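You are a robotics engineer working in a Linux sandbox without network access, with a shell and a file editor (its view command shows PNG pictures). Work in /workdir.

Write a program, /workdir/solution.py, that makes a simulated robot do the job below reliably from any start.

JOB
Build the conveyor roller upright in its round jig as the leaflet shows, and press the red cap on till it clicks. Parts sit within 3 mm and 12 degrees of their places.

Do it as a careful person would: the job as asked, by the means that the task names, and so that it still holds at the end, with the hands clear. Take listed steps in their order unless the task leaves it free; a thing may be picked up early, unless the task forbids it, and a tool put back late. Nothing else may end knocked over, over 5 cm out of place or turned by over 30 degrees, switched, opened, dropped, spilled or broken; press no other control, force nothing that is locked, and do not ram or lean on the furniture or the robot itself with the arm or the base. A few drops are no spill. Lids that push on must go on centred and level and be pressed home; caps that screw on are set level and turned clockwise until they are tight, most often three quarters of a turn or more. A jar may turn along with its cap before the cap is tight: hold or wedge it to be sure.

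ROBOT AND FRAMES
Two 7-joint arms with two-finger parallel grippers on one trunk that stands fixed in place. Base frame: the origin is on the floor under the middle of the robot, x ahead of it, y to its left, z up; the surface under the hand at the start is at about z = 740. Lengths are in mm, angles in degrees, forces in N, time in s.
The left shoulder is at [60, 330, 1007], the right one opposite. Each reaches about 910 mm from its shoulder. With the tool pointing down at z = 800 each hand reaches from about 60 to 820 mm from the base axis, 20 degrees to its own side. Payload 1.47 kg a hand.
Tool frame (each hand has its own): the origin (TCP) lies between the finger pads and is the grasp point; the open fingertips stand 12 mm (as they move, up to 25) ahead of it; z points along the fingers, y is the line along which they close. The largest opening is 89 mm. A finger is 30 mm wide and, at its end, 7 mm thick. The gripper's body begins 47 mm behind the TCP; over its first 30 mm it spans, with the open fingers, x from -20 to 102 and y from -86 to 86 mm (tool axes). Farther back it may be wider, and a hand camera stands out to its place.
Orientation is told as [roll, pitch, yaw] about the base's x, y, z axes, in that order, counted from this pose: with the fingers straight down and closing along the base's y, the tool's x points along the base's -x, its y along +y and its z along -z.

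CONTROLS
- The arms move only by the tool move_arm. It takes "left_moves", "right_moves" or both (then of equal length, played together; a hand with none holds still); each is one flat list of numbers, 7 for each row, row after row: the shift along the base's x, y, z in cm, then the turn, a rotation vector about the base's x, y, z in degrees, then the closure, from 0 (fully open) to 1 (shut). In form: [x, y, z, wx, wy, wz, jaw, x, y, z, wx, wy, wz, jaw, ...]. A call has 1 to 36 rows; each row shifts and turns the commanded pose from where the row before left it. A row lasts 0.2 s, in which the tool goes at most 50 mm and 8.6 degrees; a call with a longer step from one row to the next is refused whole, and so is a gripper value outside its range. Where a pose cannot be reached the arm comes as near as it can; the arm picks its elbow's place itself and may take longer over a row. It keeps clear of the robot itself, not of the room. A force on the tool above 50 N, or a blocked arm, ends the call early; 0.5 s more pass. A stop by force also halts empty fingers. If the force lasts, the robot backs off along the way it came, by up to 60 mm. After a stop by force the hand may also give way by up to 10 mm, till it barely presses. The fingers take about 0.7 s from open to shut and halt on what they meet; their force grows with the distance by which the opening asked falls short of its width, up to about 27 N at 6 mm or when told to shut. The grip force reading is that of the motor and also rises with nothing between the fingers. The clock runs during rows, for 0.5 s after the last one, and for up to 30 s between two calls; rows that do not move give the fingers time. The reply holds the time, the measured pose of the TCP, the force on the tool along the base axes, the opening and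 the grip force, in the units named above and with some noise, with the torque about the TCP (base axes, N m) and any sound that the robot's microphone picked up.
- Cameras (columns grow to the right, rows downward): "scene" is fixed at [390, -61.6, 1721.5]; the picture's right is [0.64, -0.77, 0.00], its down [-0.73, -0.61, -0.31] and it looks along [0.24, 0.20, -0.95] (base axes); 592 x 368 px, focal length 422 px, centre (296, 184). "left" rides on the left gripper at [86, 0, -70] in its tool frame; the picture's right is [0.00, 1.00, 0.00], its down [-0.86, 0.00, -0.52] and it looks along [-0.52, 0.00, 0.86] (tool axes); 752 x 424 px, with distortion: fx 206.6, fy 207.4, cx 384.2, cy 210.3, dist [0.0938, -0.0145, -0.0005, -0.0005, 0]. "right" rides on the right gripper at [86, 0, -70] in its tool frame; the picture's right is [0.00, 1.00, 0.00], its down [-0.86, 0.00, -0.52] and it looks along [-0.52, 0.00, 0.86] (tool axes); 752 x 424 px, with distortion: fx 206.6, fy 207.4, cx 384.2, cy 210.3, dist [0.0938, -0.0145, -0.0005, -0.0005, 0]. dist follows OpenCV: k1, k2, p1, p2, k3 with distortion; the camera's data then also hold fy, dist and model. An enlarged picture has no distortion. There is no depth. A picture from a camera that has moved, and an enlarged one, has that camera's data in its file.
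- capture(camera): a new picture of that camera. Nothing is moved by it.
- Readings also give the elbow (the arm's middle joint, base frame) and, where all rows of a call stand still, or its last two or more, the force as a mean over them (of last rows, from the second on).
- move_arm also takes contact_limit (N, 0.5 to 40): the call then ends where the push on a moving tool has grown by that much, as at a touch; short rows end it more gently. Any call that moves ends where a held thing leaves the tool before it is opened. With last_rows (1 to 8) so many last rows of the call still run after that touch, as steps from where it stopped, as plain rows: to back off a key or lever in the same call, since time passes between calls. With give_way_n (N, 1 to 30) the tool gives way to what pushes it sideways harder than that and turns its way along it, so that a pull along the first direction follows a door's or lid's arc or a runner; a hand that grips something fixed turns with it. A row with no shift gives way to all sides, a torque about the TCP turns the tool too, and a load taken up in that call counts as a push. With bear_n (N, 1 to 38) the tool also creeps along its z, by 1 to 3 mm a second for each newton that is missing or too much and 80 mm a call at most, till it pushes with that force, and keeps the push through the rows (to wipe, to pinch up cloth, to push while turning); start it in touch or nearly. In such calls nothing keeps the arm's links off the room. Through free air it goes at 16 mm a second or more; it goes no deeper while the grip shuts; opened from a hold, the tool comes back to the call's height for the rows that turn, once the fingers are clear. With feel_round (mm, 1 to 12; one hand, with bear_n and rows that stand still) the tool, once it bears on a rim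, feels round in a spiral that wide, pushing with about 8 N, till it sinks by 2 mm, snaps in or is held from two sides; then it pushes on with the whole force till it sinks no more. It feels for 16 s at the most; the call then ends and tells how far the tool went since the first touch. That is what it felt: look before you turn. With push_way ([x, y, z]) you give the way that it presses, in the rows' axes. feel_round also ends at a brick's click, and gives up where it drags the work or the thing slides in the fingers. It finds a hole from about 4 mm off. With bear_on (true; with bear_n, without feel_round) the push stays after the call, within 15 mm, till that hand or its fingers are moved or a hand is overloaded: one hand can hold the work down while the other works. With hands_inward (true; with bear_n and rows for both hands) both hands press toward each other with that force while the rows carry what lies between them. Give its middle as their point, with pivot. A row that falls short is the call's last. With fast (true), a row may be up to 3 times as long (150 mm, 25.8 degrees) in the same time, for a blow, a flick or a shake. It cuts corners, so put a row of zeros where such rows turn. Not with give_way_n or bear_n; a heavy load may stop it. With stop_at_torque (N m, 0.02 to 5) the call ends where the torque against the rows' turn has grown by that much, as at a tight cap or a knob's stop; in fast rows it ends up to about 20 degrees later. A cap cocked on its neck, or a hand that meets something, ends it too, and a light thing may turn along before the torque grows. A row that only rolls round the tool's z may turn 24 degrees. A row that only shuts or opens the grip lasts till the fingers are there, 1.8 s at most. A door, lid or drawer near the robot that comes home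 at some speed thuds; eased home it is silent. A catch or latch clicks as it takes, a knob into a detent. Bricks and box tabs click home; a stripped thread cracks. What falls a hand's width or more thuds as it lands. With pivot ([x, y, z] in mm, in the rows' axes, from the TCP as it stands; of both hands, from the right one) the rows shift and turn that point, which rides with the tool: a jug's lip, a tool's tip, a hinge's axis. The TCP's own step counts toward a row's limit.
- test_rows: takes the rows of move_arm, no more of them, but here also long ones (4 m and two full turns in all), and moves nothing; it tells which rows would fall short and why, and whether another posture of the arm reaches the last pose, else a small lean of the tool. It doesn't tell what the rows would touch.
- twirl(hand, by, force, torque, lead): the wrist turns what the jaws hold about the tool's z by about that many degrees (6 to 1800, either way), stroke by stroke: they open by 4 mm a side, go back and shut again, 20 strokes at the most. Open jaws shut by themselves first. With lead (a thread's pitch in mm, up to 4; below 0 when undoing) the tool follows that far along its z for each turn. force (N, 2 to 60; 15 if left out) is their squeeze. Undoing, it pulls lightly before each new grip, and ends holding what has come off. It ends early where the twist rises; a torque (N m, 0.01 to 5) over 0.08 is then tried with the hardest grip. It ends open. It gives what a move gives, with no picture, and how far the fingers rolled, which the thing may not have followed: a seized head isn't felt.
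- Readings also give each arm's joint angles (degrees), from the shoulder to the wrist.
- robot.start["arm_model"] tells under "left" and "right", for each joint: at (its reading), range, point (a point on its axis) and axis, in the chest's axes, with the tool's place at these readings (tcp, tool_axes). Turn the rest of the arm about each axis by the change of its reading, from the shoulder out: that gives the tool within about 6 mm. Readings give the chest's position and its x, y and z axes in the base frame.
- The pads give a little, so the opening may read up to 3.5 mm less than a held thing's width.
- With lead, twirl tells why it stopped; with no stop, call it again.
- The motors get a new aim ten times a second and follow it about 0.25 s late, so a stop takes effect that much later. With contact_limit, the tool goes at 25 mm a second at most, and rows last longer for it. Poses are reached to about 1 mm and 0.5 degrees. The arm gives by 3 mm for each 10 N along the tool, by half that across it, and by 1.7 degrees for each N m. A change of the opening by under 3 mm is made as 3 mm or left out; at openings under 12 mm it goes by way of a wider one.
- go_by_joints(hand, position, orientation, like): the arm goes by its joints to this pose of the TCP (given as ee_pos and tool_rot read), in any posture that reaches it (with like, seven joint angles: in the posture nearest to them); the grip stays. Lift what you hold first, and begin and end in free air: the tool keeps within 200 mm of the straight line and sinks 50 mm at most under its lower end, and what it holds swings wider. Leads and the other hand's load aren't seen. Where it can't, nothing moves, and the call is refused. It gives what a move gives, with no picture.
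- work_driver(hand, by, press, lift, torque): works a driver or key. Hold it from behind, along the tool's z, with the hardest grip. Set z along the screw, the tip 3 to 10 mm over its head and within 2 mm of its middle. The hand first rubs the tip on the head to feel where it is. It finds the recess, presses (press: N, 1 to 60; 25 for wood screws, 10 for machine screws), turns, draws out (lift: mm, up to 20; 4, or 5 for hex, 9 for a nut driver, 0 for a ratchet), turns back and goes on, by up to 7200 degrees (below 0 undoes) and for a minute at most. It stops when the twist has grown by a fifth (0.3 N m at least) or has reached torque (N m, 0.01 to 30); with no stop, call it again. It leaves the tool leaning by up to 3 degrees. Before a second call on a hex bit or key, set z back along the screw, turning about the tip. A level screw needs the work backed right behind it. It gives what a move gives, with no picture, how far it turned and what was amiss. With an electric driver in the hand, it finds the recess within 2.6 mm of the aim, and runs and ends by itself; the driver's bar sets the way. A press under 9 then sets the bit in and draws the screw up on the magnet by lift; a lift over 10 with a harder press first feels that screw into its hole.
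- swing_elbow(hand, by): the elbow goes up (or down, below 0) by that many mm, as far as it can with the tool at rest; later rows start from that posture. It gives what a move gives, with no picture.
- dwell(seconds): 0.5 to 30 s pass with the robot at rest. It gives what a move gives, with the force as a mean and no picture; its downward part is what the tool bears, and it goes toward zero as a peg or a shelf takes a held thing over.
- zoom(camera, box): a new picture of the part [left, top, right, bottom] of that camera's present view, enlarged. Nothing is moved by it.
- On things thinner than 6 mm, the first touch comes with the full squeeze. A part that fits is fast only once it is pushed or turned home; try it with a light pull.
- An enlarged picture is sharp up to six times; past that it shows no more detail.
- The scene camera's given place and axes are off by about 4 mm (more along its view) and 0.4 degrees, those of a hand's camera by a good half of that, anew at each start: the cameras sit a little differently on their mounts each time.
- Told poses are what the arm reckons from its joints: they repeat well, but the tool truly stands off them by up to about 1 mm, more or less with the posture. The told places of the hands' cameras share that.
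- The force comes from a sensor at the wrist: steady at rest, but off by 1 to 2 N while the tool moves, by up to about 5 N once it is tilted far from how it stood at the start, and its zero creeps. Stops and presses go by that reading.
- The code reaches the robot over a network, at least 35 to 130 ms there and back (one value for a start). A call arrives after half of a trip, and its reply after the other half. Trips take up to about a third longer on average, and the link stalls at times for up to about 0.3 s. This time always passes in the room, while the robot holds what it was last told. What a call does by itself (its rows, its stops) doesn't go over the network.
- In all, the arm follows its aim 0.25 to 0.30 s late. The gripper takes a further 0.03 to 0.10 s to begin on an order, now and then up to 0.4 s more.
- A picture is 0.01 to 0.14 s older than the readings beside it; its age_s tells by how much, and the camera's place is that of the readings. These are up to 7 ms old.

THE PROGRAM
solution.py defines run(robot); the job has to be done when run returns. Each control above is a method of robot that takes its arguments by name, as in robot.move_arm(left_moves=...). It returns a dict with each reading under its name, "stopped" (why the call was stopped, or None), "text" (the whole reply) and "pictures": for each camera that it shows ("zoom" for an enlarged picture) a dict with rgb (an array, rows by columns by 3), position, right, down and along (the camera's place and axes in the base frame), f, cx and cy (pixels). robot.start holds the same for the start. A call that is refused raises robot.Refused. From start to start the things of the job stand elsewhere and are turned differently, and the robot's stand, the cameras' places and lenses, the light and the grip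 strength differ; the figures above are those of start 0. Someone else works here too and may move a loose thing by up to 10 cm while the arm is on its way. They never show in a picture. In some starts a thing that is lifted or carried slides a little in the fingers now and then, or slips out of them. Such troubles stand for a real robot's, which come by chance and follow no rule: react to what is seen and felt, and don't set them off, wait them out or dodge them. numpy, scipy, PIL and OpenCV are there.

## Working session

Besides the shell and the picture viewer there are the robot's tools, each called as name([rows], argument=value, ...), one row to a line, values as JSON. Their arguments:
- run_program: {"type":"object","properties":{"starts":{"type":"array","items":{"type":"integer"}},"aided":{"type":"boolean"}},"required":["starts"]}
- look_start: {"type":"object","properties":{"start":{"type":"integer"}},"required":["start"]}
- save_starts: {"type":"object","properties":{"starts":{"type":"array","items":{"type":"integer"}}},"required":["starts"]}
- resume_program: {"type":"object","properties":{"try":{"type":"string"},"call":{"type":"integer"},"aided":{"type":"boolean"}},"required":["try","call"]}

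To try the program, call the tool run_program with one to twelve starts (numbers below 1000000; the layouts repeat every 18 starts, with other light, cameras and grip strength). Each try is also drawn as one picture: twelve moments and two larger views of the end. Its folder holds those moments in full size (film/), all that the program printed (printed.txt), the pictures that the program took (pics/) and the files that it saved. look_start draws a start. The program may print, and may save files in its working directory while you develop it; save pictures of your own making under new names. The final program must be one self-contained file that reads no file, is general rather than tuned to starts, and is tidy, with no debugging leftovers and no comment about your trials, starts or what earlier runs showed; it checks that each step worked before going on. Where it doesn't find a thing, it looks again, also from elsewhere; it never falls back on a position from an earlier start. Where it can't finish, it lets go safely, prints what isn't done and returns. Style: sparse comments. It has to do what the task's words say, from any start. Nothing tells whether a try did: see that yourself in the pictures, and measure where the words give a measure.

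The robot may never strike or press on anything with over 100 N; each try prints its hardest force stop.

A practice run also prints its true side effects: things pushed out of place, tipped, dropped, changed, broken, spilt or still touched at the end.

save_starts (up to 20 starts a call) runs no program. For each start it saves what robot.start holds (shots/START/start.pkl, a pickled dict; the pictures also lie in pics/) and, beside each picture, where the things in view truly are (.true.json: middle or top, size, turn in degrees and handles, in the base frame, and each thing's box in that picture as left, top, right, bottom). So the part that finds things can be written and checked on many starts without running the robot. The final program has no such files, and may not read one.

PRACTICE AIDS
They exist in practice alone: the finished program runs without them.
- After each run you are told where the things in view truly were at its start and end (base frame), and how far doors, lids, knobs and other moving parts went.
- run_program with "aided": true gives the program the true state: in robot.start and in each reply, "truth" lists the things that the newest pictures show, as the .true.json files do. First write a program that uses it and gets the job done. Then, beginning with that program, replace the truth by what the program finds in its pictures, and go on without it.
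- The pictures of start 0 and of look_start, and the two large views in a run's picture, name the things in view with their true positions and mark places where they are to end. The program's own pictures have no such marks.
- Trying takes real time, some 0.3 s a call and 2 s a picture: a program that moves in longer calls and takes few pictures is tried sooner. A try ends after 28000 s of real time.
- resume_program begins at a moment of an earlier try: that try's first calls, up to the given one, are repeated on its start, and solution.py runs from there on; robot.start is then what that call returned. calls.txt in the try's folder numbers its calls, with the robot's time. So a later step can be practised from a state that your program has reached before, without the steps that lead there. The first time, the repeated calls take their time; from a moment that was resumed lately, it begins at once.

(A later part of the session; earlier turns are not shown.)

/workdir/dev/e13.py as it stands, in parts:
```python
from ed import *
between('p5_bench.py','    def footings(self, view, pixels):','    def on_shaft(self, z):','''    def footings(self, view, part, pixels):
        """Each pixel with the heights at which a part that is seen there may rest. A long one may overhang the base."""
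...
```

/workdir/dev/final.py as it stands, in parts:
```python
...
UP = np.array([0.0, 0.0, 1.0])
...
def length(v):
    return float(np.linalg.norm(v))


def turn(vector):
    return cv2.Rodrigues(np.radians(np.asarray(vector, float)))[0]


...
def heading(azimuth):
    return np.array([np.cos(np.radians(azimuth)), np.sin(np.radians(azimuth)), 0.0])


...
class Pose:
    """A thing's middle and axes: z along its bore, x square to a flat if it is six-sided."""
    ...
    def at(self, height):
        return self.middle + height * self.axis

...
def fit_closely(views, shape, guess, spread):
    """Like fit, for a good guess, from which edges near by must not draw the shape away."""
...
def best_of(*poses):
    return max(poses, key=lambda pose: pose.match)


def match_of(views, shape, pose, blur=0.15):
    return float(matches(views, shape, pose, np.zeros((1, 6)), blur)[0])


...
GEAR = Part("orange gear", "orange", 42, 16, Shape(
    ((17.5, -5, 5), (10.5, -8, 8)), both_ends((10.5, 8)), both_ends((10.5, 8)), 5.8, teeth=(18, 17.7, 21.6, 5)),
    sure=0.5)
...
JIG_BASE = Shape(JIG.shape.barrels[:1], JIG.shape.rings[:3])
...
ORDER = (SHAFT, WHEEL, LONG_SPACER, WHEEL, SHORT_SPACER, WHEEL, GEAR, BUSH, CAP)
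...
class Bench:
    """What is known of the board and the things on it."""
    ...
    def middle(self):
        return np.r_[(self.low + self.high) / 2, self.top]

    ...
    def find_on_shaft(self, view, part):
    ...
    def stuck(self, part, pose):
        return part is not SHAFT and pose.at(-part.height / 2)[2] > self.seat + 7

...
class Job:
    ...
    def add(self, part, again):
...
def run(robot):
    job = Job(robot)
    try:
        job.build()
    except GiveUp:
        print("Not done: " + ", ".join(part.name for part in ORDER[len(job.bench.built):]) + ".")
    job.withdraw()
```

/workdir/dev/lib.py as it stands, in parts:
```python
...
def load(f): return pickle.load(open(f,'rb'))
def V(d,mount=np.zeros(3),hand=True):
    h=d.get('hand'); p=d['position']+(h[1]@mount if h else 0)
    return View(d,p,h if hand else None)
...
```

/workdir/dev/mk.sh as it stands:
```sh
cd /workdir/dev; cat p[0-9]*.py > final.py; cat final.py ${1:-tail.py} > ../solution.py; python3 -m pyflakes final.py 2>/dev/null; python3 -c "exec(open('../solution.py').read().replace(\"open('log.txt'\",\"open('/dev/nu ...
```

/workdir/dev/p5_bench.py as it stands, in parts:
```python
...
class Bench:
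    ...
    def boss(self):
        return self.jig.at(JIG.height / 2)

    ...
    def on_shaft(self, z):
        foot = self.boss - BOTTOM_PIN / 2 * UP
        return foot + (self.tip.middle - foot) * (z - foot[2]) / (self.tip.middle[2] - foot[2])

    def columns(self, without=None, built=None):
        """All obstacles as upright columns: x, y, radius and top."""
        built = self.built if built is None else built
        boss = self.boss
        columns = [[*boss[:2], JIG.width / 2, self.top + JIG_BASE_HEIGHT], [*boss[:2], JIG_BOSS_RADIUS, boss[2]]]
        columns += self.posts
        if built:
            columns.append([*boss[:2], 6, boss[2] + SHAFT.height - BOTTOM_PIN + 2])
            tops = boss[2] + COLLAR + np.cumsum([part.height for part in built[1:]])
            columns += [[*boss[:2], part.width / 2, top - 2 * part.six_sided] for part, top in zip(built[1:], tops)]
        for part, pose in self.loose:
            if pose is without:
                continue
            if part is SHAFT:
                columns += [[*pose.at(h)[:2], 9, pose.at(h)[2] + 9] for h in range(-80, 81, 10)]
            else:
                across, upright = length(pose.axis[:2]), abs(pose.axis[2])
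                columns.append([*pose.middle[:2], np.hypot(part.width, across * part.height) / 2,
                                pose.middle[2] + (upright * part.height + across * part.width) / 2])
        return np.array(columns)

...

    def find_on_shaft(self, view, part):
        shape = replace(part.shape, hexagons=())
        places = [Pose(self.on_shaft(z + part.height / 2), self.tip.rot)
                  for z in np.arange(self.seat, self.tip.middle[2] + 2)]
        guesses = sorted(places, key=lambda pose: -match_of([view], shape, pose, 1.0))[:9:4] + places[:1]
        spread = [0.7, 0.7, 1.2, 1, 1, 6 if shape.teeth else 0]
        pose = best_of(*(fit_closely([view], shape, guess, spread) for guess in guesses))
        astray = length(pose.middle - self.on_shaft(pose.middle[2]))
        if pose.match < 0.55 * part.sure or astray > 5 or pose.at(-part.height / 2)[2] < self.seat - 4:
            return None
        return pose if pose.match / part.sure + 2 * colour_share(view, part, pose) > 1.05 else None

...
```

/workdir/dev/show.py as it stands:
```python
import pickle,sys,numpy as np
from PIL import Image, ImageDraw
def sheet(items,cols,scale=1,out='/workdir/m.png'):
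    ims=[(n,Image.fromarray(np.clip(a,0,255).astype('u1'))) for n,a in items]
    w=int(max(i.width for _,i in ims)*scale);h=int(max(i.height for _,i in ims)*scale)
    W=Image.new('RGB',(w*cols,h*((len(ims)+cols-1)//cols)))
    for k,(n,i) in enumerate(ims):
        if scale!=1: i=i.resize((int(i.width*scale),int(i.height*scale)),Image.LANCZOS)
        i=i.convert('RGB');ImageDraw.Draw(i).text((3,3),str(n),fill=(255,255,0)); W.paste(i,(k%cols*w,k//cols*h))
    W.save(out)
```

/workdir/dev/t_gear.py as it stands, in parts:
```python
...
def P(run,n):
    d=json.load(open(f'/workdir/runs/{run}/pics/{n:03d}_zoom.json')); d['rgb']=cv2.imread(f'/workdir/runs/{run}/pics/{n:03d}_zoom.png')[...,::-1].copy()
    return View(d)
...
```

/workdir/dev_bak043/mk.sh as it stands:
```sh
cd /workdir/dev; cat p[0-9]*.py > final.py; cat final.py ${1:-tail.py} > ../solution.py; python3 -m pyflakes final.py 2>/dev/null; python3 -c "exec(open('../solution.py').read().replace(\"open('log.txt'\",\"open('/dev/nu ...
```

run_program(starts=[1013,1014])

```text
start 1013: the program ran to its end; ended at 619 s after 368 calls; force stops 0; side effects: none; picture: runs/048_start1013/film.png
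truly, at the start (base frame, mm): round roller jig middle [650.0, 49.0, 766.0], turned 96.0 degrees; six-sided roller shaft middle [550.0, -11.0, 767.0], turned -95.0 degrees; black conveyor wheel middle [487.0, 180.0, 753.0], turned 52.0 degrees; long white spacer middle [512.0, -106.0, 764.0], turned -169.0 degrees; black conveyor wheel middle [614.0, 185.0, 753.0], turned -13.0 degrees; short blue spacer middle [714.0, -145.0, 757.0], turned 63.0 degrees; black conveyor wheel middle [621.0, 276.0, 753.0], turned 139.0 degrees; orange drive gear middle [607.0, -299.0, 754.0], turned 164.0 degrees; yellow bearing bush middle [746.0, -43.0, 753.0], turned -58.0 degrees; red retaining cap middle [549.0, -216.0, 753.0], turned 50.0 degrees; blue resist-coated plate middle [172.0, 610.0, 1052.0], turned -90.0 degrees; roller kit board middle [625.0, -10.0, 754.0], turned -90.0 degrees; plate cassette middle [90.0, 610.0, 979.0], turned -90.0 degrees
truly, at the end (base frame, mm): round roller jig middle [650.0, 49.0, 766.0], turned 96.0 degrees; six-sided roller shaft middle [650.0, 49.0, 847.0], turned 1.0 degrees; black conveyor wheel middle [650.0, 49.0, 848.0], turned 59.0 degrees; long white spacer middle [651.0, 49.0, 823.0], turned -158.0 degrees; black conveyor wheel middle [651.0, 49.0, 798.0], turned 1.0 degrees; short blue spacer middle [650.0, 49.0, 866.0], turned 75.0 degrees; black conveyor wheel middle [650.0, 50.0, 884.0], turned 121.0 degrees; orange drive gear middle [650.0, 49.0, 899.0], turned -179.0 degrees; yellow bearing bush middle [650.0, 49.0, 914.0], turned -59.0 degrees; red retaining cap middle [650.0, 49.0, 929.0], turned 61.0 degrees; plate cassette middle [90.0, 610.0, 979.0], turned -90.0 degrees

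start 1014: the program ran to its end; ended at 627 s after 374 calls; force stops 0; side effects: none; picture: runs/048_start1014/film.png
truly, at the start (base frame, mm): round roller jig middle [664.0, 53.0, 766.0], turned -66.0 degrees; six-sided roller shaft middle [550.0, -11.0, 767.0], turned -100.0 degrees; black conveyor wheel middle [673.0, 177.0, 753.0], turned -7.0 degrees; long white spacer middle [718.0, -93.0, 764.0], turned 88.0 degrees; black conveyor wheel middle [550.0, 259.0, 753.0], turned 7.0 degrees; short blue spacer middle [639.0, -179.0, 757.0], turned 113.0 degrees; black conveyor wheel middle [493.0, -44.0, 753.0], turned -140.0 degrees; orange drive gear middle [478.0, -228.0, 754.0], turned 116.0 degrees; yellow bearing bush middle [495.0, -168.0, 753.0], turned 83.0 degrees; red retaining cap middle [577.0, -223.0, 753.0], turned 162.0 degrees; roller kit board middle [625.0, -10.0, 754.0], turned -90.0 degrees
truly, at the end (base frame, mm): round roller jig middle [664.0, 53.0, 766.0], turned -66.0 degrees; six-sided roller shaft middle [664.0, 53.0, 847.0], turned 0.0 degrees; black conveyor wheel middle [664.0, 53.0, 798.0], turned -1.0 degrees; long white spacer middle [664.0, 53.0, 823.0], turned 99.0 degrees; black conveyor wheel middle [665.0, 53.0, 884.0], turned -1.0 degrees; short blue spacer middle [664.0, 53.0, 866.0], turned 123.0 degrees; black conveyor wheel middle [665.0, 53.0, 848.0], turned -121.0 degrees; orange drive gear middle [665.0, 53.0, 899.0], turned -179.0 degrees; yellow bearing bush middle [665.0, 53.0, 914.0], turned 92.0 degrees; red retaining cap middle [664.0, 53.0, 929.0], turned 172.0 degrees
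```

```bash
cd /workdir && cp dev/verified_047.py solution.py; cat runs/048_start101[34]/printed.txt; grep -h "CHECK\|measure_tip\|!!" runs/048_start1013/log.txt; echo; grep -h "CHECK\|measure_tip\|!!" runs/048_start1014/log.txt
```

```text
 172.5  197    measure_tip -> True Pose([649.3, 48.7, 931.5] tilt 0.0@0 spin 58.5 m 0.46) v19
 178.5  204    measure_tip -> True Pose([649.6, 48.7, 931.3] tilt 0.0@0 spin 59.6 m 0.66) v20
 205.6  239       CHECK black wheel v21 tip-boss [0.7, -2.4, 142.8] spin -0.4 seat 792.5 Pose([648.8, 51.4, 796.9] tilt 0.9@-49 spin 59.6 m 0.43)
 231.8  266    measure_tip -> True Pose([649.7, 48.6, 931.5] tilt 0.0@0 spin 58.1 m 0.52) v26
 256.9  291       CHECK white spacer v27 tip-boss [0.8, -2.5, 143.1] spin -1.9 seat 806.5 Pose([647.7, 51.7, 825.2] tilt 0.2@-60 spin 58.1 m 0.72)
 283.4  319    measure_tip -> True Pose([649.3, 48.5, 931.5] tilt 0.0@0 spin 58.2 m 0.37) v32
 286.1  322    measure_tip -> True Pose([649.9, 48.6, 931.3] tilt 0.0@0 spin 59.1 m 0.66) v33
 314.1  354       CHECK black wheel v34 tip-boss [1.0, -2.5, 142.8] spin -0.9 seat 842.5 Pose([649.6, 51.0, 846.2] tilt 0.9@-31 spin 59.1 m 0.47)
 345.9  390    measure_tip -> True Pose([650.4, 49.8, 931.5] tilt 0.0@0 spin 58.9 m 0.63) v39
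 369.7  419       CHECK blue spacer v40 tip-boss [1.5, -1.3, 143.4] spin -1.1 seat 856.2 Pose([647.6, 51.0, 868.1] tilt 0.5@-137 spin 58.9 m 0.71)
 399.3  456    measure_tip -> True Pose([649.2, 48.6, 930.4] tilt 0.0@0 spin 59.1 m 0.42) v45
 406.9  465    measure_tip -> True Pose([649.7, 48.7, 930.2] tilt 0.0@0 spin 59.0 m 0.57) v46
 432.3  497       CHECK black wheel v47 tip-boss [0.8, -2.3, 143.0] spin -1.0 seat 877.2 Pose([649.3, 50.6, 881.7] tilt 0.3@-33 spin 59.0 m 0.45)
 467.4  543    measure_tip -> True Pose([650.8, 49.6, 930.8] tilt 0.0@0 spin 59.7 m 0.47) v52
 470.9  548    measure_tip -> True Pose([651.0, 49.2, 930.8] tilt 0.0@0 spin 0.6 m 0.57) v53
 491.3  581       CHECK orange gear v54 tip-boss [2.1, -1.8, 143.2] spin 0.6 seat 891.6 Pose([648.8, 51.4, 898.5] tilt 0.5@176 spin 0.7 m 0.49)
 522.0  620    measure_tip -> True Pose([649.7, 48.6, 930.0] tilt 0.0@0 spin 0.6 m 0.76) v59
 541.7  658       CHECK yellow bush v60 tip-boss [0.8, -2.4, 143.0] spin 0.6 seat 907.0 Pose([649.0, 50.4, 912.7] tilt 0.9@-106 spin 0.6 m 0.62)
 571.0  695    measure_tip -> True Pose([651.0, 49.8, 930.5] tilt 0.0@0 spin 0.6 m 0.77) v65
 590.0  724       CHECK red cap v66 tip-boss [2.1, -1.3, 143.0] spin 0.6 seat 921.5 Pose([649.4, 52.4, 929.5] tilt 0.4@-167 spin 0.6 m 0.72)
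 615.4  792       CHECK red cap v67 tip-boss [2.1, -1.3, 143.0] spin 0.6 seat 921.5 Pose([648.7, 51.7, 929.2] tilt 0.3@-172 spin 0.6 m 0.71)

 166.9  190    measure_tip -> True Pose([664.4, 53.0, 930.1] tilt 0.0@0 spin 2.7 m 0.41) v19
 169.7  193    measure_tip -> True Pose([664.3, 53.4, 930.1] tilt 0.0@0 spin 0.2 m 0.66) v20
 199.6  229       CHECK black wheel v21 tip-boss [0.1, -0.1, 143.1] spin 60.2 seat 791.0 Pose([664.1, 53.6, 796.7] tilt 0.4@-46 spin 0.2 m 0.48)
 231.7  260    measure_tip -> True Pose([665.2, 52.8, 930.1] tilt 0.0@0 spin 57.5 m 0.45) v26
 260.3  289       CHECK white spacer v27 tip-boss [1.0, -0.7, 143.2] spin 57.5 seat 804.9 Pose([662.3, 52.3, 826.5] tilt 0.5@-111 spin 57.5 m 0.74)
 296.4  322    measure_tip -> True Pose([664.8, 53.6, 929.9] tilt 0.0@0 spin 58.6 m 0.41) v32
 300.2  326    measure_tip -> True Pose([664.5, 53.2, 930.0] tilt 0.0@0 spin 59.4 m 0.65) v33
 325.8  356       CHECK black wheel v34 tip-boss [0.2, -0.3, 143.1] spin 59.4 seat 840.9 Pose([664.7, 53.2, 846.7] tilt 0.5@-37 spin 59.4 m 0.50)
 354.3  387    measure_tip -> True Pose([665.3, 52.5, 929.9] tilt 0.0@0 spin 59.1 m 0.47) v39
 376.0  412       CHECK blue spacer v40 tip-boss [1.0, -1.0, 143.1] spin 59.1 seat 854.8 Pose([664.9, 54.0, 864.5] tilt 0.6@-43 spin 59.1 m 0.66)
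 406.7  452    measure_tip -> True Pose([664.6, 53.2, 930.0] tilt 0.0@0 spin 56.7 m 0.43) v45
 414.3  462    measure_tip -> True Pose([664.4, 53.1, 930.1] tilt 0.0@0 spin 59.7 m 0.58) v46
 439.9  500       CHECK black wheel v47 tip-boss [0.2, -0.4, 143.1] spin 59.7 seat 877.0 Pose([664.3, 52.7, 882.5] tilt 0.4@-69 spin 59.7 m 0.50)
 476.4  546    measure_tip -> True Pose([664.8, 53.2, 930.1] tilt 0.0@0 spin 59.3 m 0.46) v52
 478.8  549    measure_tip -> True Pose([664.5, 53.3, 930.1] tilt 0.0@0 spin 3.4 m 0.53) v53
 499.4  586       CHECK orange gear v54 tip-boss [0.2, -0.2, 143.1] spin 63.4 seat 891.0 Pose([664.7, 52.7, 897.3] tilt 0.9@-60 spin 3.5 m 0.48)
 530.7  624    measure_tip -> True Pose([665.1, 52.7, 930.0] tilt 0.0@0 spin 3.4 m 0.72) v59
 553.7  667       CHECK yellow bush v60 tip-boss [0.8, -0.8, 143.0] spin 63.4 seat 907.0 Pose([665.1, 53.4, 913.6] tilt 0.6@-98 spin 3.4 m 0.61)
 582.0  706    measure_tip -> True Pose([665.5, 52.4, 929.9] tilt 0.0@0 spin 3.4 m 0.78) v65
 602.9  750       CHECK red cap v66 tip-boss [1.2, -1.0, 143.0] spin 63.4 seat 920.9 Pose([664.8, 53.3, 929.9] tilt 0.2@-19 spin 3.4 m 0.72)
 622.5  793       CHECK red cap v67 tip-boss [1.2, -1.0, 143.0] spin 63.4 seat 920.9 Pose([665.1, 53.2, 928.3] tilt 0.1@-26 spin 3.4 m 0.72)
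```

```bash
cd /workdir && sed -n 300,335p runs/046_start1013/calls.txt | cut -c1-220; cat dev/lib.py | head -40; nproc
```

```text
300 516.1 s move_arm
301 516.2 s zoom
302 519.5 s go_by_joints
303 520.7 s move_arm
304 520.8 s zoom
305 523.8 s go_by_joints
306 524.9 s move_arm
307 525.0 s zoom
308 531.6 s go_by_joints
309 534.4 s go_by_joints
310 535.6 s move_arm
311 535.6 s zoom
312 545.3 s zoom
313 553.4 s go_by_joints
314 554.6 s move_arm
315 554.6 s zoom
316 556.2 s go_by_joints
317 557.9 s go_by_joints
318 559.0 s move_arm
319 559.1 s zoom
320 562.5 s go_by_joints
321 563.7 s move_arm
322 563.9 s zoom
323 567.5 s go_by_joints
324 568.6 s move_arm
325 568.7 s zoom
326 572.1 s go_by_joints
327 575.0 s go_by_joints
328 576.2 s move_arm
329 576.3 s zoom
330 577.5 s move_arm
331 579.9 s move_arm
332 580.0 s zoom
333 581.3 s move_arm
334 582.5 s move_arm
335 585.3 s move_arm
import glob,pickle,time
for _f in sorted(glob.glob('/workdir/dev/p[0-9]*.py')): exec(compile(open(_f).read(),_f,'exec'))
from show import sheet
np.set_printoptions(suppress=True,precision=2,linewidth=170)
def load(f): return pickle.load(open(f,'rb'))
def V(d,mount=np.zeros(3),hand=True):
    h=d.get('hand'); p=d['position']+(h[1]@mount if h else 0)
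    return View(d,p,h if hand else None)
def draw(v,items,crop=None,mag=2):
    im=cv2.resize(v.rgb,None,fx=mag,fy=mag,interpolation=cv2.INTER_CUBIC).clip(0,255).astype('u1')
    for shape,pose in items:
        e=shape.outline((v.position-pose.middle)@pose.rot)[:,0]@pose.rot.T+pose.middle
        for p in v.project(e[v.shows(e)]): cv2.circle(im,tuple(np.round(((p+.5)*mag-.5)*8).astype(int)),8,(255,0,255),-1,cv2.LINE_AA,3)
    if crop:
        c=(v.project(items[0][1].middle)+.5)*mag; r=crop*v.scale(items[0][1].middle)*mag
        im=cv2.resize(cv2.getRectSubPix(im,(int(2*r),int(2*r)),tuple(map(float,c))),(300,300),interpolation=cv2.INTER_AREA)
    return im
2
```

```bash
cd /workdir/dev && cat > t_gear2.py <<'E'
from t_gear import *
from multiprocessing import Pool
NS=(330,333,345,348,365,368)
def one(a):
    off,spin=a
    b=Bench(); b.top=746.; b.jig=Pose(np.array([650.,49.4,766.5])); b.tip=Pose(b.boss+143*UP+np.r_[off,0],turn(UP*spin)); b.built=list(ORDER[:6])
    out=''
    for n in NS:
        v=P('046_start1013',n)
        jig=best_of(*(fit_closely([v],JIG_BASE,b.jig,[a,a,0,0,0,0]) for a in (3,.8)))
        v.position=v.position+b.jig.middle-jig.middle
        p=b.find_on_shaft(v,GEAR)
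        out+=f' {p.middle[2]:.0f}/{p.match:.2f}' if p else '   ---   '
    return f'{off} {spin} {out}'
cases=[(o,s) for o in ([0,0],[2,-2],[3,-3],[3,0],[0,-3],[-3,0],[0,3],[4,0],[0,-4]) for s in (0,5,10)]
with Pool(4) as p: print('\n'.join(p.map(one,cases)))
E
OMP_NUM_THREADS=1 OPENBLAS_NUM_THREADS=1 timeout 560 python t_gear2.py
```

```text
[0, 0] 0  901/0.50 901/0.48 901/0.50 900/0.52 901/0.49 900/0.49
[0, 0] 5  900/0.50 901/0.48 901/0.50 901/0.52 900/0.49 900/0.49
[0, 0] 10  901/0.50 901/0.49 901/0.50 901/0.52 900/0.49 900/0.49
[2, -2] 0  899/0.46 900/0.45 899/0.50 901/0.52 899/0.46 899/0.49
[2, -2] 5  900/0.49 899/0.47 900/0.50 900/0.52 900/0.49 900/0.49
[2, -2] 10  900/0.40   ---    900/0.41   ---    900/0.40 899/0.49
[3, -3] 0    ---      ---      ---      ---      ---      ---   
[3, -3] 5    ---      ---      ---      ---      ---      ---   
[3, -3] 10    ---      ---      ---      ---      ---      ---   
[3, 0] 0  899/0.48 899/0.48 898/0.49 899/0.51 899/0.49 898/0.47
[3, 0] 5  898/0.48 898/0.46 898/0.49 899/0.51 899/0.49 898/0.47
[3, 0] 10  899/0.48 898/0.47 899/0.49 899/0.51 898/0.48 898/0.47
[0, -3] 0  901/0.48   ---    901/0.50 901/0.52 901/0.49   ---   
[0, -3] 5  901/0.49   ---    900/0.50 901/0.52 900/0.49 900/0.43
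[0, -3] 10  899/0.46   ---    901/0.50 903/0.51 901/0.49 899/0.47
[-3, 0] 0  901/0.49 901/0.48 901/0.50 901/0.52 901/0.49 901/0.49
[-3, 0] 5  901/0.49 901/0.48 901/0.50 901/0.52 901/0.49 901/0.49
[-3, 0] 10  901/0.49 901/0.48 901/0.50 901/0.52 901/0.49 901/0.49
[0, 3] 0  899/0.49 901/0.48 899/0.49 899/0.51 899/0.49 900/0.49
[0, 3] 5  899/0.48 900/0.48 899/0.49 898/0.51 899/0.48 899/0.45
[0, 3] 10  899/0.48 900/0.49 899/0.49 899/0.52 899/0.48 900/0.49
[4, 0] 0  898/0.48 898/0.47 898/0.48   ---    898/0.47 897/0.46
[4, 0] 5  898/0.47 898/0.47 899/0.49   ---    898/0.47 897/0.46
[4, 0] 10  898/0.47 897/0.46 898/0.48   ---    898/0.47 897/0.46
[0, -4] 0    ---      ---    903/0.43 902/0.51   ---      ---   
[0, -4] 5    ---      ---      ---    901/0.52   ---      ---   
[0, -4] 10    ---      ---      ---    903/0.50   ---      ---   
```

```bash
cd /workdir && grep zoom runs/046_start1014/calls.txt | head -45 | tr '\n' ';'; echo; ls runs/046_start1014/pics/*zoom.png | xargs -n1 basename | head -45 | tr '\n' ' '; cat dev/t_sheet.py; python dev/t_sheet.py 046_start1014 24 40 /tmp/s.png
```

```text
11 16.9 s zoom;12 16.9 s zoom;17 22.3 s zoom;25 31.9 s zoom;33 41.0 s zoom;41 49.5 s zoom;44 53.9 s zoom;48 75.9 s zoom;52 87.0 s zoom;60 107.9 s zoom;62 114.5 s zoom;63 114.8 s zoom;65 118.0 s zoom;76 134.7 s zoom;83 145.5 s zoom;88 151.9 s zoom;91 156.0 s zoom;101 171.4 s zoom;104 176.5 s zoom;105 177.4 s zoom;111 184.2 s zoom;126 214.0 s zoom;130 221.1 s zoom;133 224.9 s zoom;142 238.9 s zoom;145 243.8 s zoom;146 244.2 s zoom;157 263.1 s zoom;161 270.8 s zoom;165 276.2 s zoom;168 282.7 s zoom;173 290.0 s zoom;181 301.7 s zoom;183 303.4 s zoom;184 303.8 s zoom;195 329.3 s zoom;199 336.2 s zoom;204 346.4 s zoom;213 360.1 s zoom;215 363.9 s zoom;216 364.8 s zoom;222 371.4 s zoom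;233 394.4 s zoom;237 401.4 s zoom;240 405.3 s zoom;
013_zoom.png 014_zoom.png 020_zoom.png 030_zoom.png 039_zoom.png 049_zoom.png 053_zoom.png 058_zoom.png 063_zoom.png 073_zoom.png 076_zoom.png 077_zoom.png 079_zoom.png 093_zoom.png 101_zoom.png 107_zoom.png 110_zoom.png 122_zoom.png 125_zoom.png 126_zoom.png 133_zoom.png 151_zoom.png 155_zoom.png 158_zoom.png 169_zoom.png 172_zoom.png 173_zoom.png 185_zoom.png 190_zoom.png 194_zoom.png 197_zoom.png 203_zoom.png 212_zoom.png 214_zoom.png 215_zoom.png 227_zoom.png 232_zoom.png 237_zoom.png 247_zoom.png 249_zoom.png 250_zoom.png 256_zoom.png 269_zoom.png 273_zoom.png 276_zoom.png import sys,glob,cv2,numpy as np,re
r,a,b=sys.argv[1],int(sys.argv[2]),int(sys.argv[3])
fs=sorted(glob.glob(f'{r}/pics/*zoom*.png')) or sorted(glob.glob(f'{r}/pics/*.png'))
out=[]
for f in fs[a:b]:
    o=cv2.resize(cv2.imread(f),(376,212),interpolation=cv2.INTER_AREA); cv2.putText(o,f.split('/')[-1][:-4],(4,18),0,.55,(0,255,255),2); out.append(o)
while len(out)%4: out.append(0*out[0])
cv2.imwrite(sys.argv[4],np.vstack([np.hstack(out[i:i+4]) for i in range(0,len(out),4)])); print(len(fs))xargs: basename: terminated by signal 13
Traceback (most recent call last):
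  File "/workdir/dev/t_sheet.py", line 8, in <module>
    cv2.imwrite(sys.argv[4],np.vstack([np.hstack(out[i:i+4]) for i in range(0,len(out),4)])); print(len(fs))
                            ~~~~~~~~~^^^^^^^^^^^^^^^^^^^^^^^^^^^^^^^^^^^^^^^^^^^^^^^^^^^^^^
ValueError: need at least one array to concatenate
```

```bash
cd /workdir && python dev/t_sheet.py runs/046_start1014 21 37 /tmp/s.png
```

```text
76
```

View /tmp/s.png

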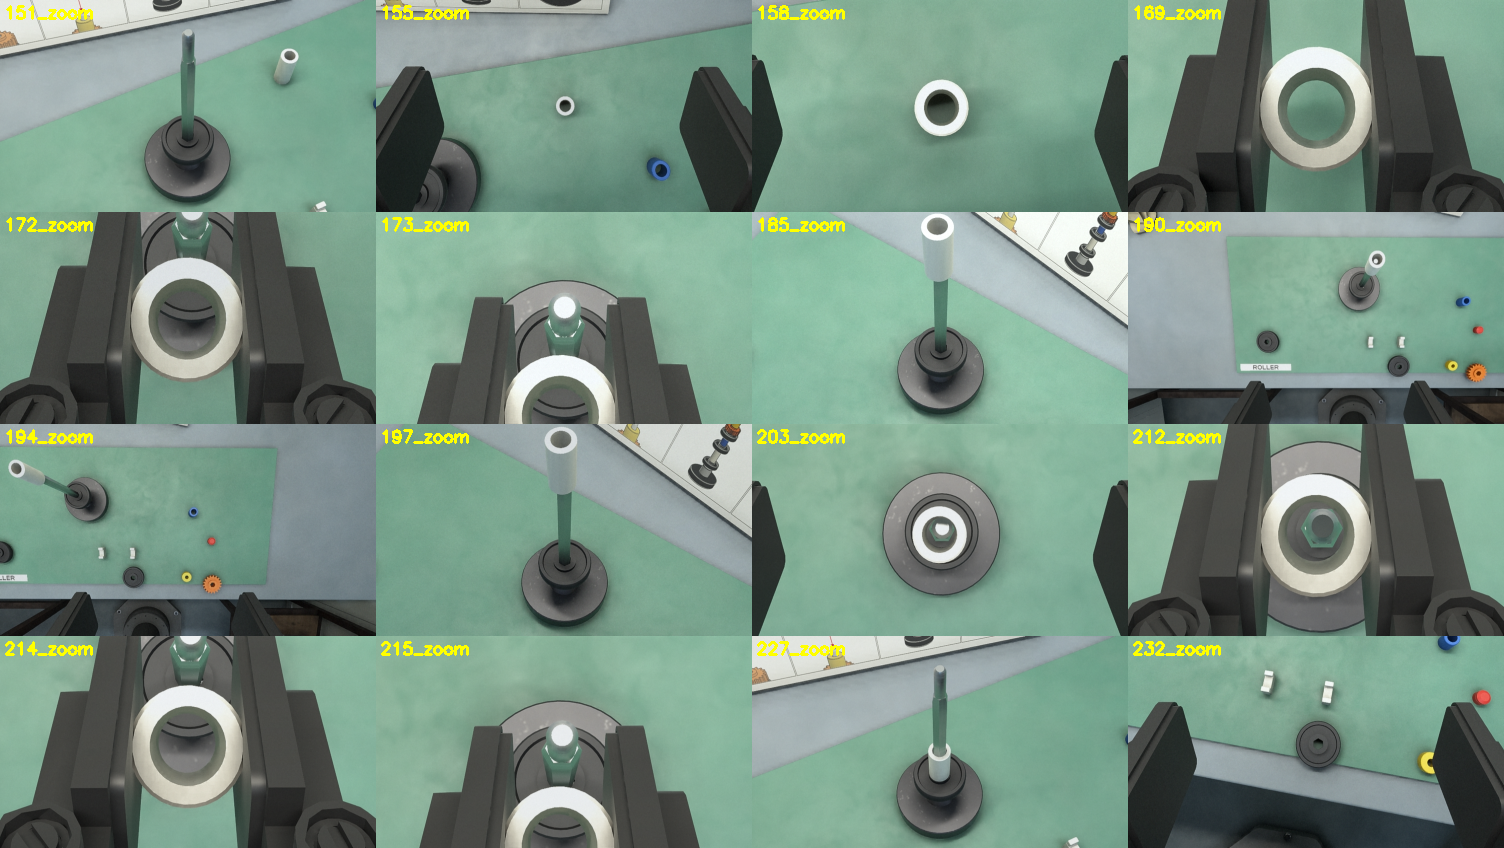

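```bash
cd /workdir && cp -r dev dev_bak048 && cd dev && python - <<'E'
s=open('p5_bench.py').read() if 'def find_on_shaft' in open('p5_bench.py').read() else None
import glob
f=[g for g in glob.glob('p[0-9]*.py') if 'def find_on_shaft' in open(g).read()][0]
s=open(f).read()
old='''        places = [Pose(self.on_shaft(z + part.height / 2), self.tip.rot)
                  for z in np.arange(self.seat, self.tip.middle[2] + 2)]
        guesses = sorted(places, key=lambda pose: -match_of([view], shape, pose, 1.0))[:9:4] + places[:1]
        spread = [0.7, 0.7, 1.2, 1, 1, 6 if shape.teeth else 0]
        pose = best_of(*(fit_closely([view], shape, guess, spread) for guess in guesses))
        astray = length(pose.middle - self.on_shaft(pose.middle[2]))
'''
new='''        # The tip may have been measured by the other hand, so the plumb line is searched as well.
        lines, guesses = (self.on_shaft, self.over_boss), []
        for point_at in lines:
            places = [Pose(point_at(z + part.height / 2), self.tip.rot)
                      for z in np.arange(self.seat, self.tip.middle[2] + 2)]
            guesses += sorted(places, key=lambda pose: -match_of([view], shape, pose, 1.0))[:9:4] + places[:1]
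        spread = [0.7, 0.7, 1.2, 1, 1, 6 if shape.teeth else 0]
        pose = best_of(*(fit_closely([view], shape, guess, spread) for guess in guesses))
        astray = min(length(pose.middle - point_at(pose.middle[2])) for point_at in lines)
'''
assert s.count(old)==1
s=s.replace(old,new)
old2='''    def columns(self, without=None, built=None):
'''
assert s.count(old2)==1
s=s.replace(old2,'''    def over_boss(self, z):
        return np.r_[self.boss[:2], z]

'''+old2)
open(f,'w').write(s); print(f)
E
sed -i 's/cases=.*/cases=[(o,s) for o in ([0,0],[3,-3],[0,-4],[4,0],[-4,4]) for s in (0,10)]/; s/Pool(4)/Pool(2)/' t_gear2.py; OMP_NUM_THREADS=1 OPENBLAS_NUM_THREADS=1 timeout 560 python t_gear2.py; ls ../runs/*/views.pkl | wc -l;  ls ../runs/*/views.pkl | tail -40 | cut -d/ -f3 | tr '\n' ' '
```

```text
p5_bench.py
[0, 0] 0  901/0.50 901/0.48 901/0.50 900/0.52 901/0.49 900/0.49
[0, 0] 10  901/0.50 901/0.49 901/0.50 901/0.52 900/0.49 900/0.49
[3, -3] 0  901/0.50 901/0.48 901/0.50 900/0.52 901/0.49 900/0.49
[3, -3] 10  901/0.50 901/0.49 901/0.50 901/0.52 900/0.49 900/0.49
[0, -4] 0  901/0.50 901/0.48 901/0.50 900/0.52 901/0.49 900/0.49
[0, -4] 10  901/0.50 901/0.49 901/0.50 901/0.52 900/0.49 900/0.49
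[4, 0] 0  901/0.50 901/0.48 901/0.50 900/0.52 901/0.49 900/0.49
[4, 0] 10  901/0.50 901/0.49 901/0.50 901/0.52 900/0.49 900/0.49
[-4, 4] 0  901/0.50 901/0.48 901/0.50 900/0.52 901/0.49 900/0.49
[-4, 4] 10  901/0.50 901/0.49 901/0.50 901/0.52 900/0.49 900/0.49
130
038_start110 038_start112 038_start114 038_start126 038_start128 038_start130 039_start132 039_start133 039_start144 039_start145 039_start146 039_start147 039_start148 039_start149 042_start16 042_start26 042_start27 042_start28 042_start29 042_start30 042_start31 042_start32 042_start33 042_start34 042_start35 043_start30 043_start35 043_start44 043_start45 043_start46 043_start47 044_start30 044_start35 044_start44 044_start46 045_start46 045_start47 045_start48 048_start1013 048_start1014 
```

```bash
cd /workdir/dev && grep -n "^.\{0,16\} add \|inspect ->\|measure_jig ->" ../runs/042_start26/log.txt | head -14
cat > t_check.py <<'E'
from lib import *
import re,sys
from multiprocessing import Pool
def one(run):
    views=load(run+'/views.pkl'); rng=np.random.default_rng(len(views)); out=[]; k=-1; last=None; name=None; done=set()
    for l in open(run+'/log.txt'):
        m=re.search(r' add (.*) (True|False)',l)
        if m and m[2]=='False': k+=1
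        m=re.search(r'measure_jig -> Pose\((\[.*?\]).* v(\d+)',l)
        if m: last=(np.array(eval(m[1])),int(m[2]))
        m=re.search(r'inspect -> Pose\((\[.*?\]).*spin ([\d.]+)',l)
        if m and k>=0 and k not in done:
            seen=np.array(eval(m[1])); v=V(views[last[1]])
            b=Bench(); b.jig=Pose(last[0]); b.top=last[0][2]-20.5
            off=rng.uniform(0,4)*heading(rng.uniform(0,360)); b.tip=Pose(b.boss+143*UP+off,turn(UP*float(m[2])))
            b.built=list(ORDER[:k])
            if k and b.stuck(ORDER[k],Pose(seen)): continue
            done.add(k)
            if k:
                p=b.find_on_shaft(v,ORDER[k])
                out.append(('pos',run[8:],k,bool(p and not b.stuck(ORDER[k],p)),p and round(p.at(-ORDER[k].height/2)[2]-b.seat,1)))
            if k<8:
                b.built=list(ORDER[:k+1]); p=b.find_on_shaft(v,ORDER[k+1])
                out.append(('neg',run[8:],k+1,p is None,p and (round(p.match,2),round(p.at(-ORDER[k+1].height/2)[2]-b.seat,1))))
    return out
runs=sorted(r[:-10] for pat in sys.argv[1:] for r in glob.glob(f'../runs/{pat}*/views.pkl'))
with Pool(2) as p: res=sum(p.map(one,runs,1),[])
for kind in('pos','neg'):
    r=[x for x in res if x[0]==kind]; print(kind,sum(x[3] for x in r),'/',len(r),[x for x in r if not x[3]])
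z=[x[4] for x in res if x[0]=='pos' and x[4] is not None]; print(min(z),max(z))
E
OMP_NUM_THREADS=1 OPENBLAS_NUM_THREADS=1 timeout 570 python t_check.py 042 048
```

```text
19:  55.8  245  add shaft False
32: 130.4  317    measure_jig ->  Pose([796.7, -88.0, 764.3] tilt 0.0@0 spin 0.0 m 0.57) v10
37: 162.2  360    measure_jig ->  Pose([796.7, -88.0, 764.3] tilt 0.0@0 spin 0.0 m 0.57) v14
38: 162.2  361   inspect -> Pose([797.3, -88.2, 844.3] tilt 0.6@-20 spin 59.9 m 0.45) 
39: 162.2  361  add black wheel False
59: 227.4  430    measure_jig ->  Pose([794.5, -87.9, 764.4] tilt 0.0@0 spin 0.0 m 0.55) v21
60: 227.4  431   inspect -> Pose([794.2, -88.0, 795.2] tilt 0.3@9 spin 0.3 m 0.43) 
61: 227.4  431  add white spacer False
78: 277.2  482    measure_jig ->  Pose([794.5, -87.9, 764.9] tilt 0.0@0 spin 0.0 m 0.55) v27
79: 277.2  483   inspect -> Pose([793.1, -87.9, 823.1] tilt 0.3@150 spin 3.9 m 0.69) 
80: 277.2  483  add black wheel False
100: 340.5  543    measure_jig ->  Pose([794.5, -87.9, 764.6] tilt 0.0@0 spin 0.0 m 0.55) v34
101: 340.5  544   inspect -> Pose([794.9, -87.8, 845.2] tilt 0.6@35 spin 0.1 m 0.45) 
102: 340.5  544  add blue spacer Falsemultiprocessing.pool.RemoteTraceback: 
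"""
Traceback (most recent call last):
  File "/workdir/dev/t_check.py", line 13, in one
    seen=np.array(eval(m[1])); v=V(views[last[1]])
                                         ~~~~^^^
TypeError: 'NoneType' object is not subscriptable
"""

The above exception was the direct cause of the following exception:

Traceback (most recent call last):
  File "/workdir/dev/t_check.py", line 27, in <module>
    with Pool(2) as p: res=sum(p.map(one,runs,1),[])
                               ~~~~~^^^^^^^^^^^^
TypeError: 'NoneType' object is not subscriptable
```

```bash
cd /workdir/dev && sed -i 's/measure_jig -> Pose/measure_jig -> +Pose/' t_check.py && OMP_NUM_THREADS=1 OPENBLAS_NUM_THREADS=1 timeout 570 python t_check.py 042 048
```

```text
pos 104 / 104 []
neg 104 / 104 []
-2.8 4.3
```

```bash
cd /workdir && python - <<'E'
import re,glob
parts=sorted(glob.glob('dev/p[0-9]*.py'))
for a,b in zip(parts,parts[1:]):
    sa,sb=open(a).read(),open(b).read()
    open(a,'w').write(sa.rstrip('\n')+'\n'); open(b,'w').write('\n\n'+sb.lstrip('\n'))
E
sh dev/mk.sh && cp dev/final.py solution.py && diff dev/verified_047.py solution.py; awk 'length>120' solution.py | wc -l; cd dev && OMP_NUM_THREADS=1 OPENBLAS_NUM_THREADS=1 timeout 560 python t_check.py 039 043
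```

```text
349d348
< 
944a944,946
>     def over_boss(self, z):
>         return np.r_[self.boss[:2], z]
> 
1001,1003c1003,1008
<         places = [Pose(self.on_shaft(z + part.height / 2), self.tip.rot)
<                   for z in np.arange(self.seat, self.tip.middle[2] + 2)]
<         guesses = sorted(places, key=lambda pose: -match_of([view], shape, pose, 1.0))[:9:4] + places[:1]
---
>         # The tip may have been measured by the other hand, so the plumb line is searched as well.
>         lines, guesses = (self.on_shaft, self.over_boss), []
>         for point_at in lines:
>             places = [Pose(point_at(z + part.height / 2), self.tip.rot)
>                       for z in np.arange(self.seat, self.tip.middle[2] + 2)]
>             guesses += sorted(places, key=lambda pose: -match_of([view], shape, pose, 1.0))[:9:4] + places[:1]
1006c1011
<         astray = length(pose.middle - self.on_shaft(pose.middle[2]))
---
>         astray = min(length(pose.middle - point_at(pose.middle[2])) for point_at in lines)
0
pos 105 / 105 []
neg 106 / 106 []
-3.0 3.7
```

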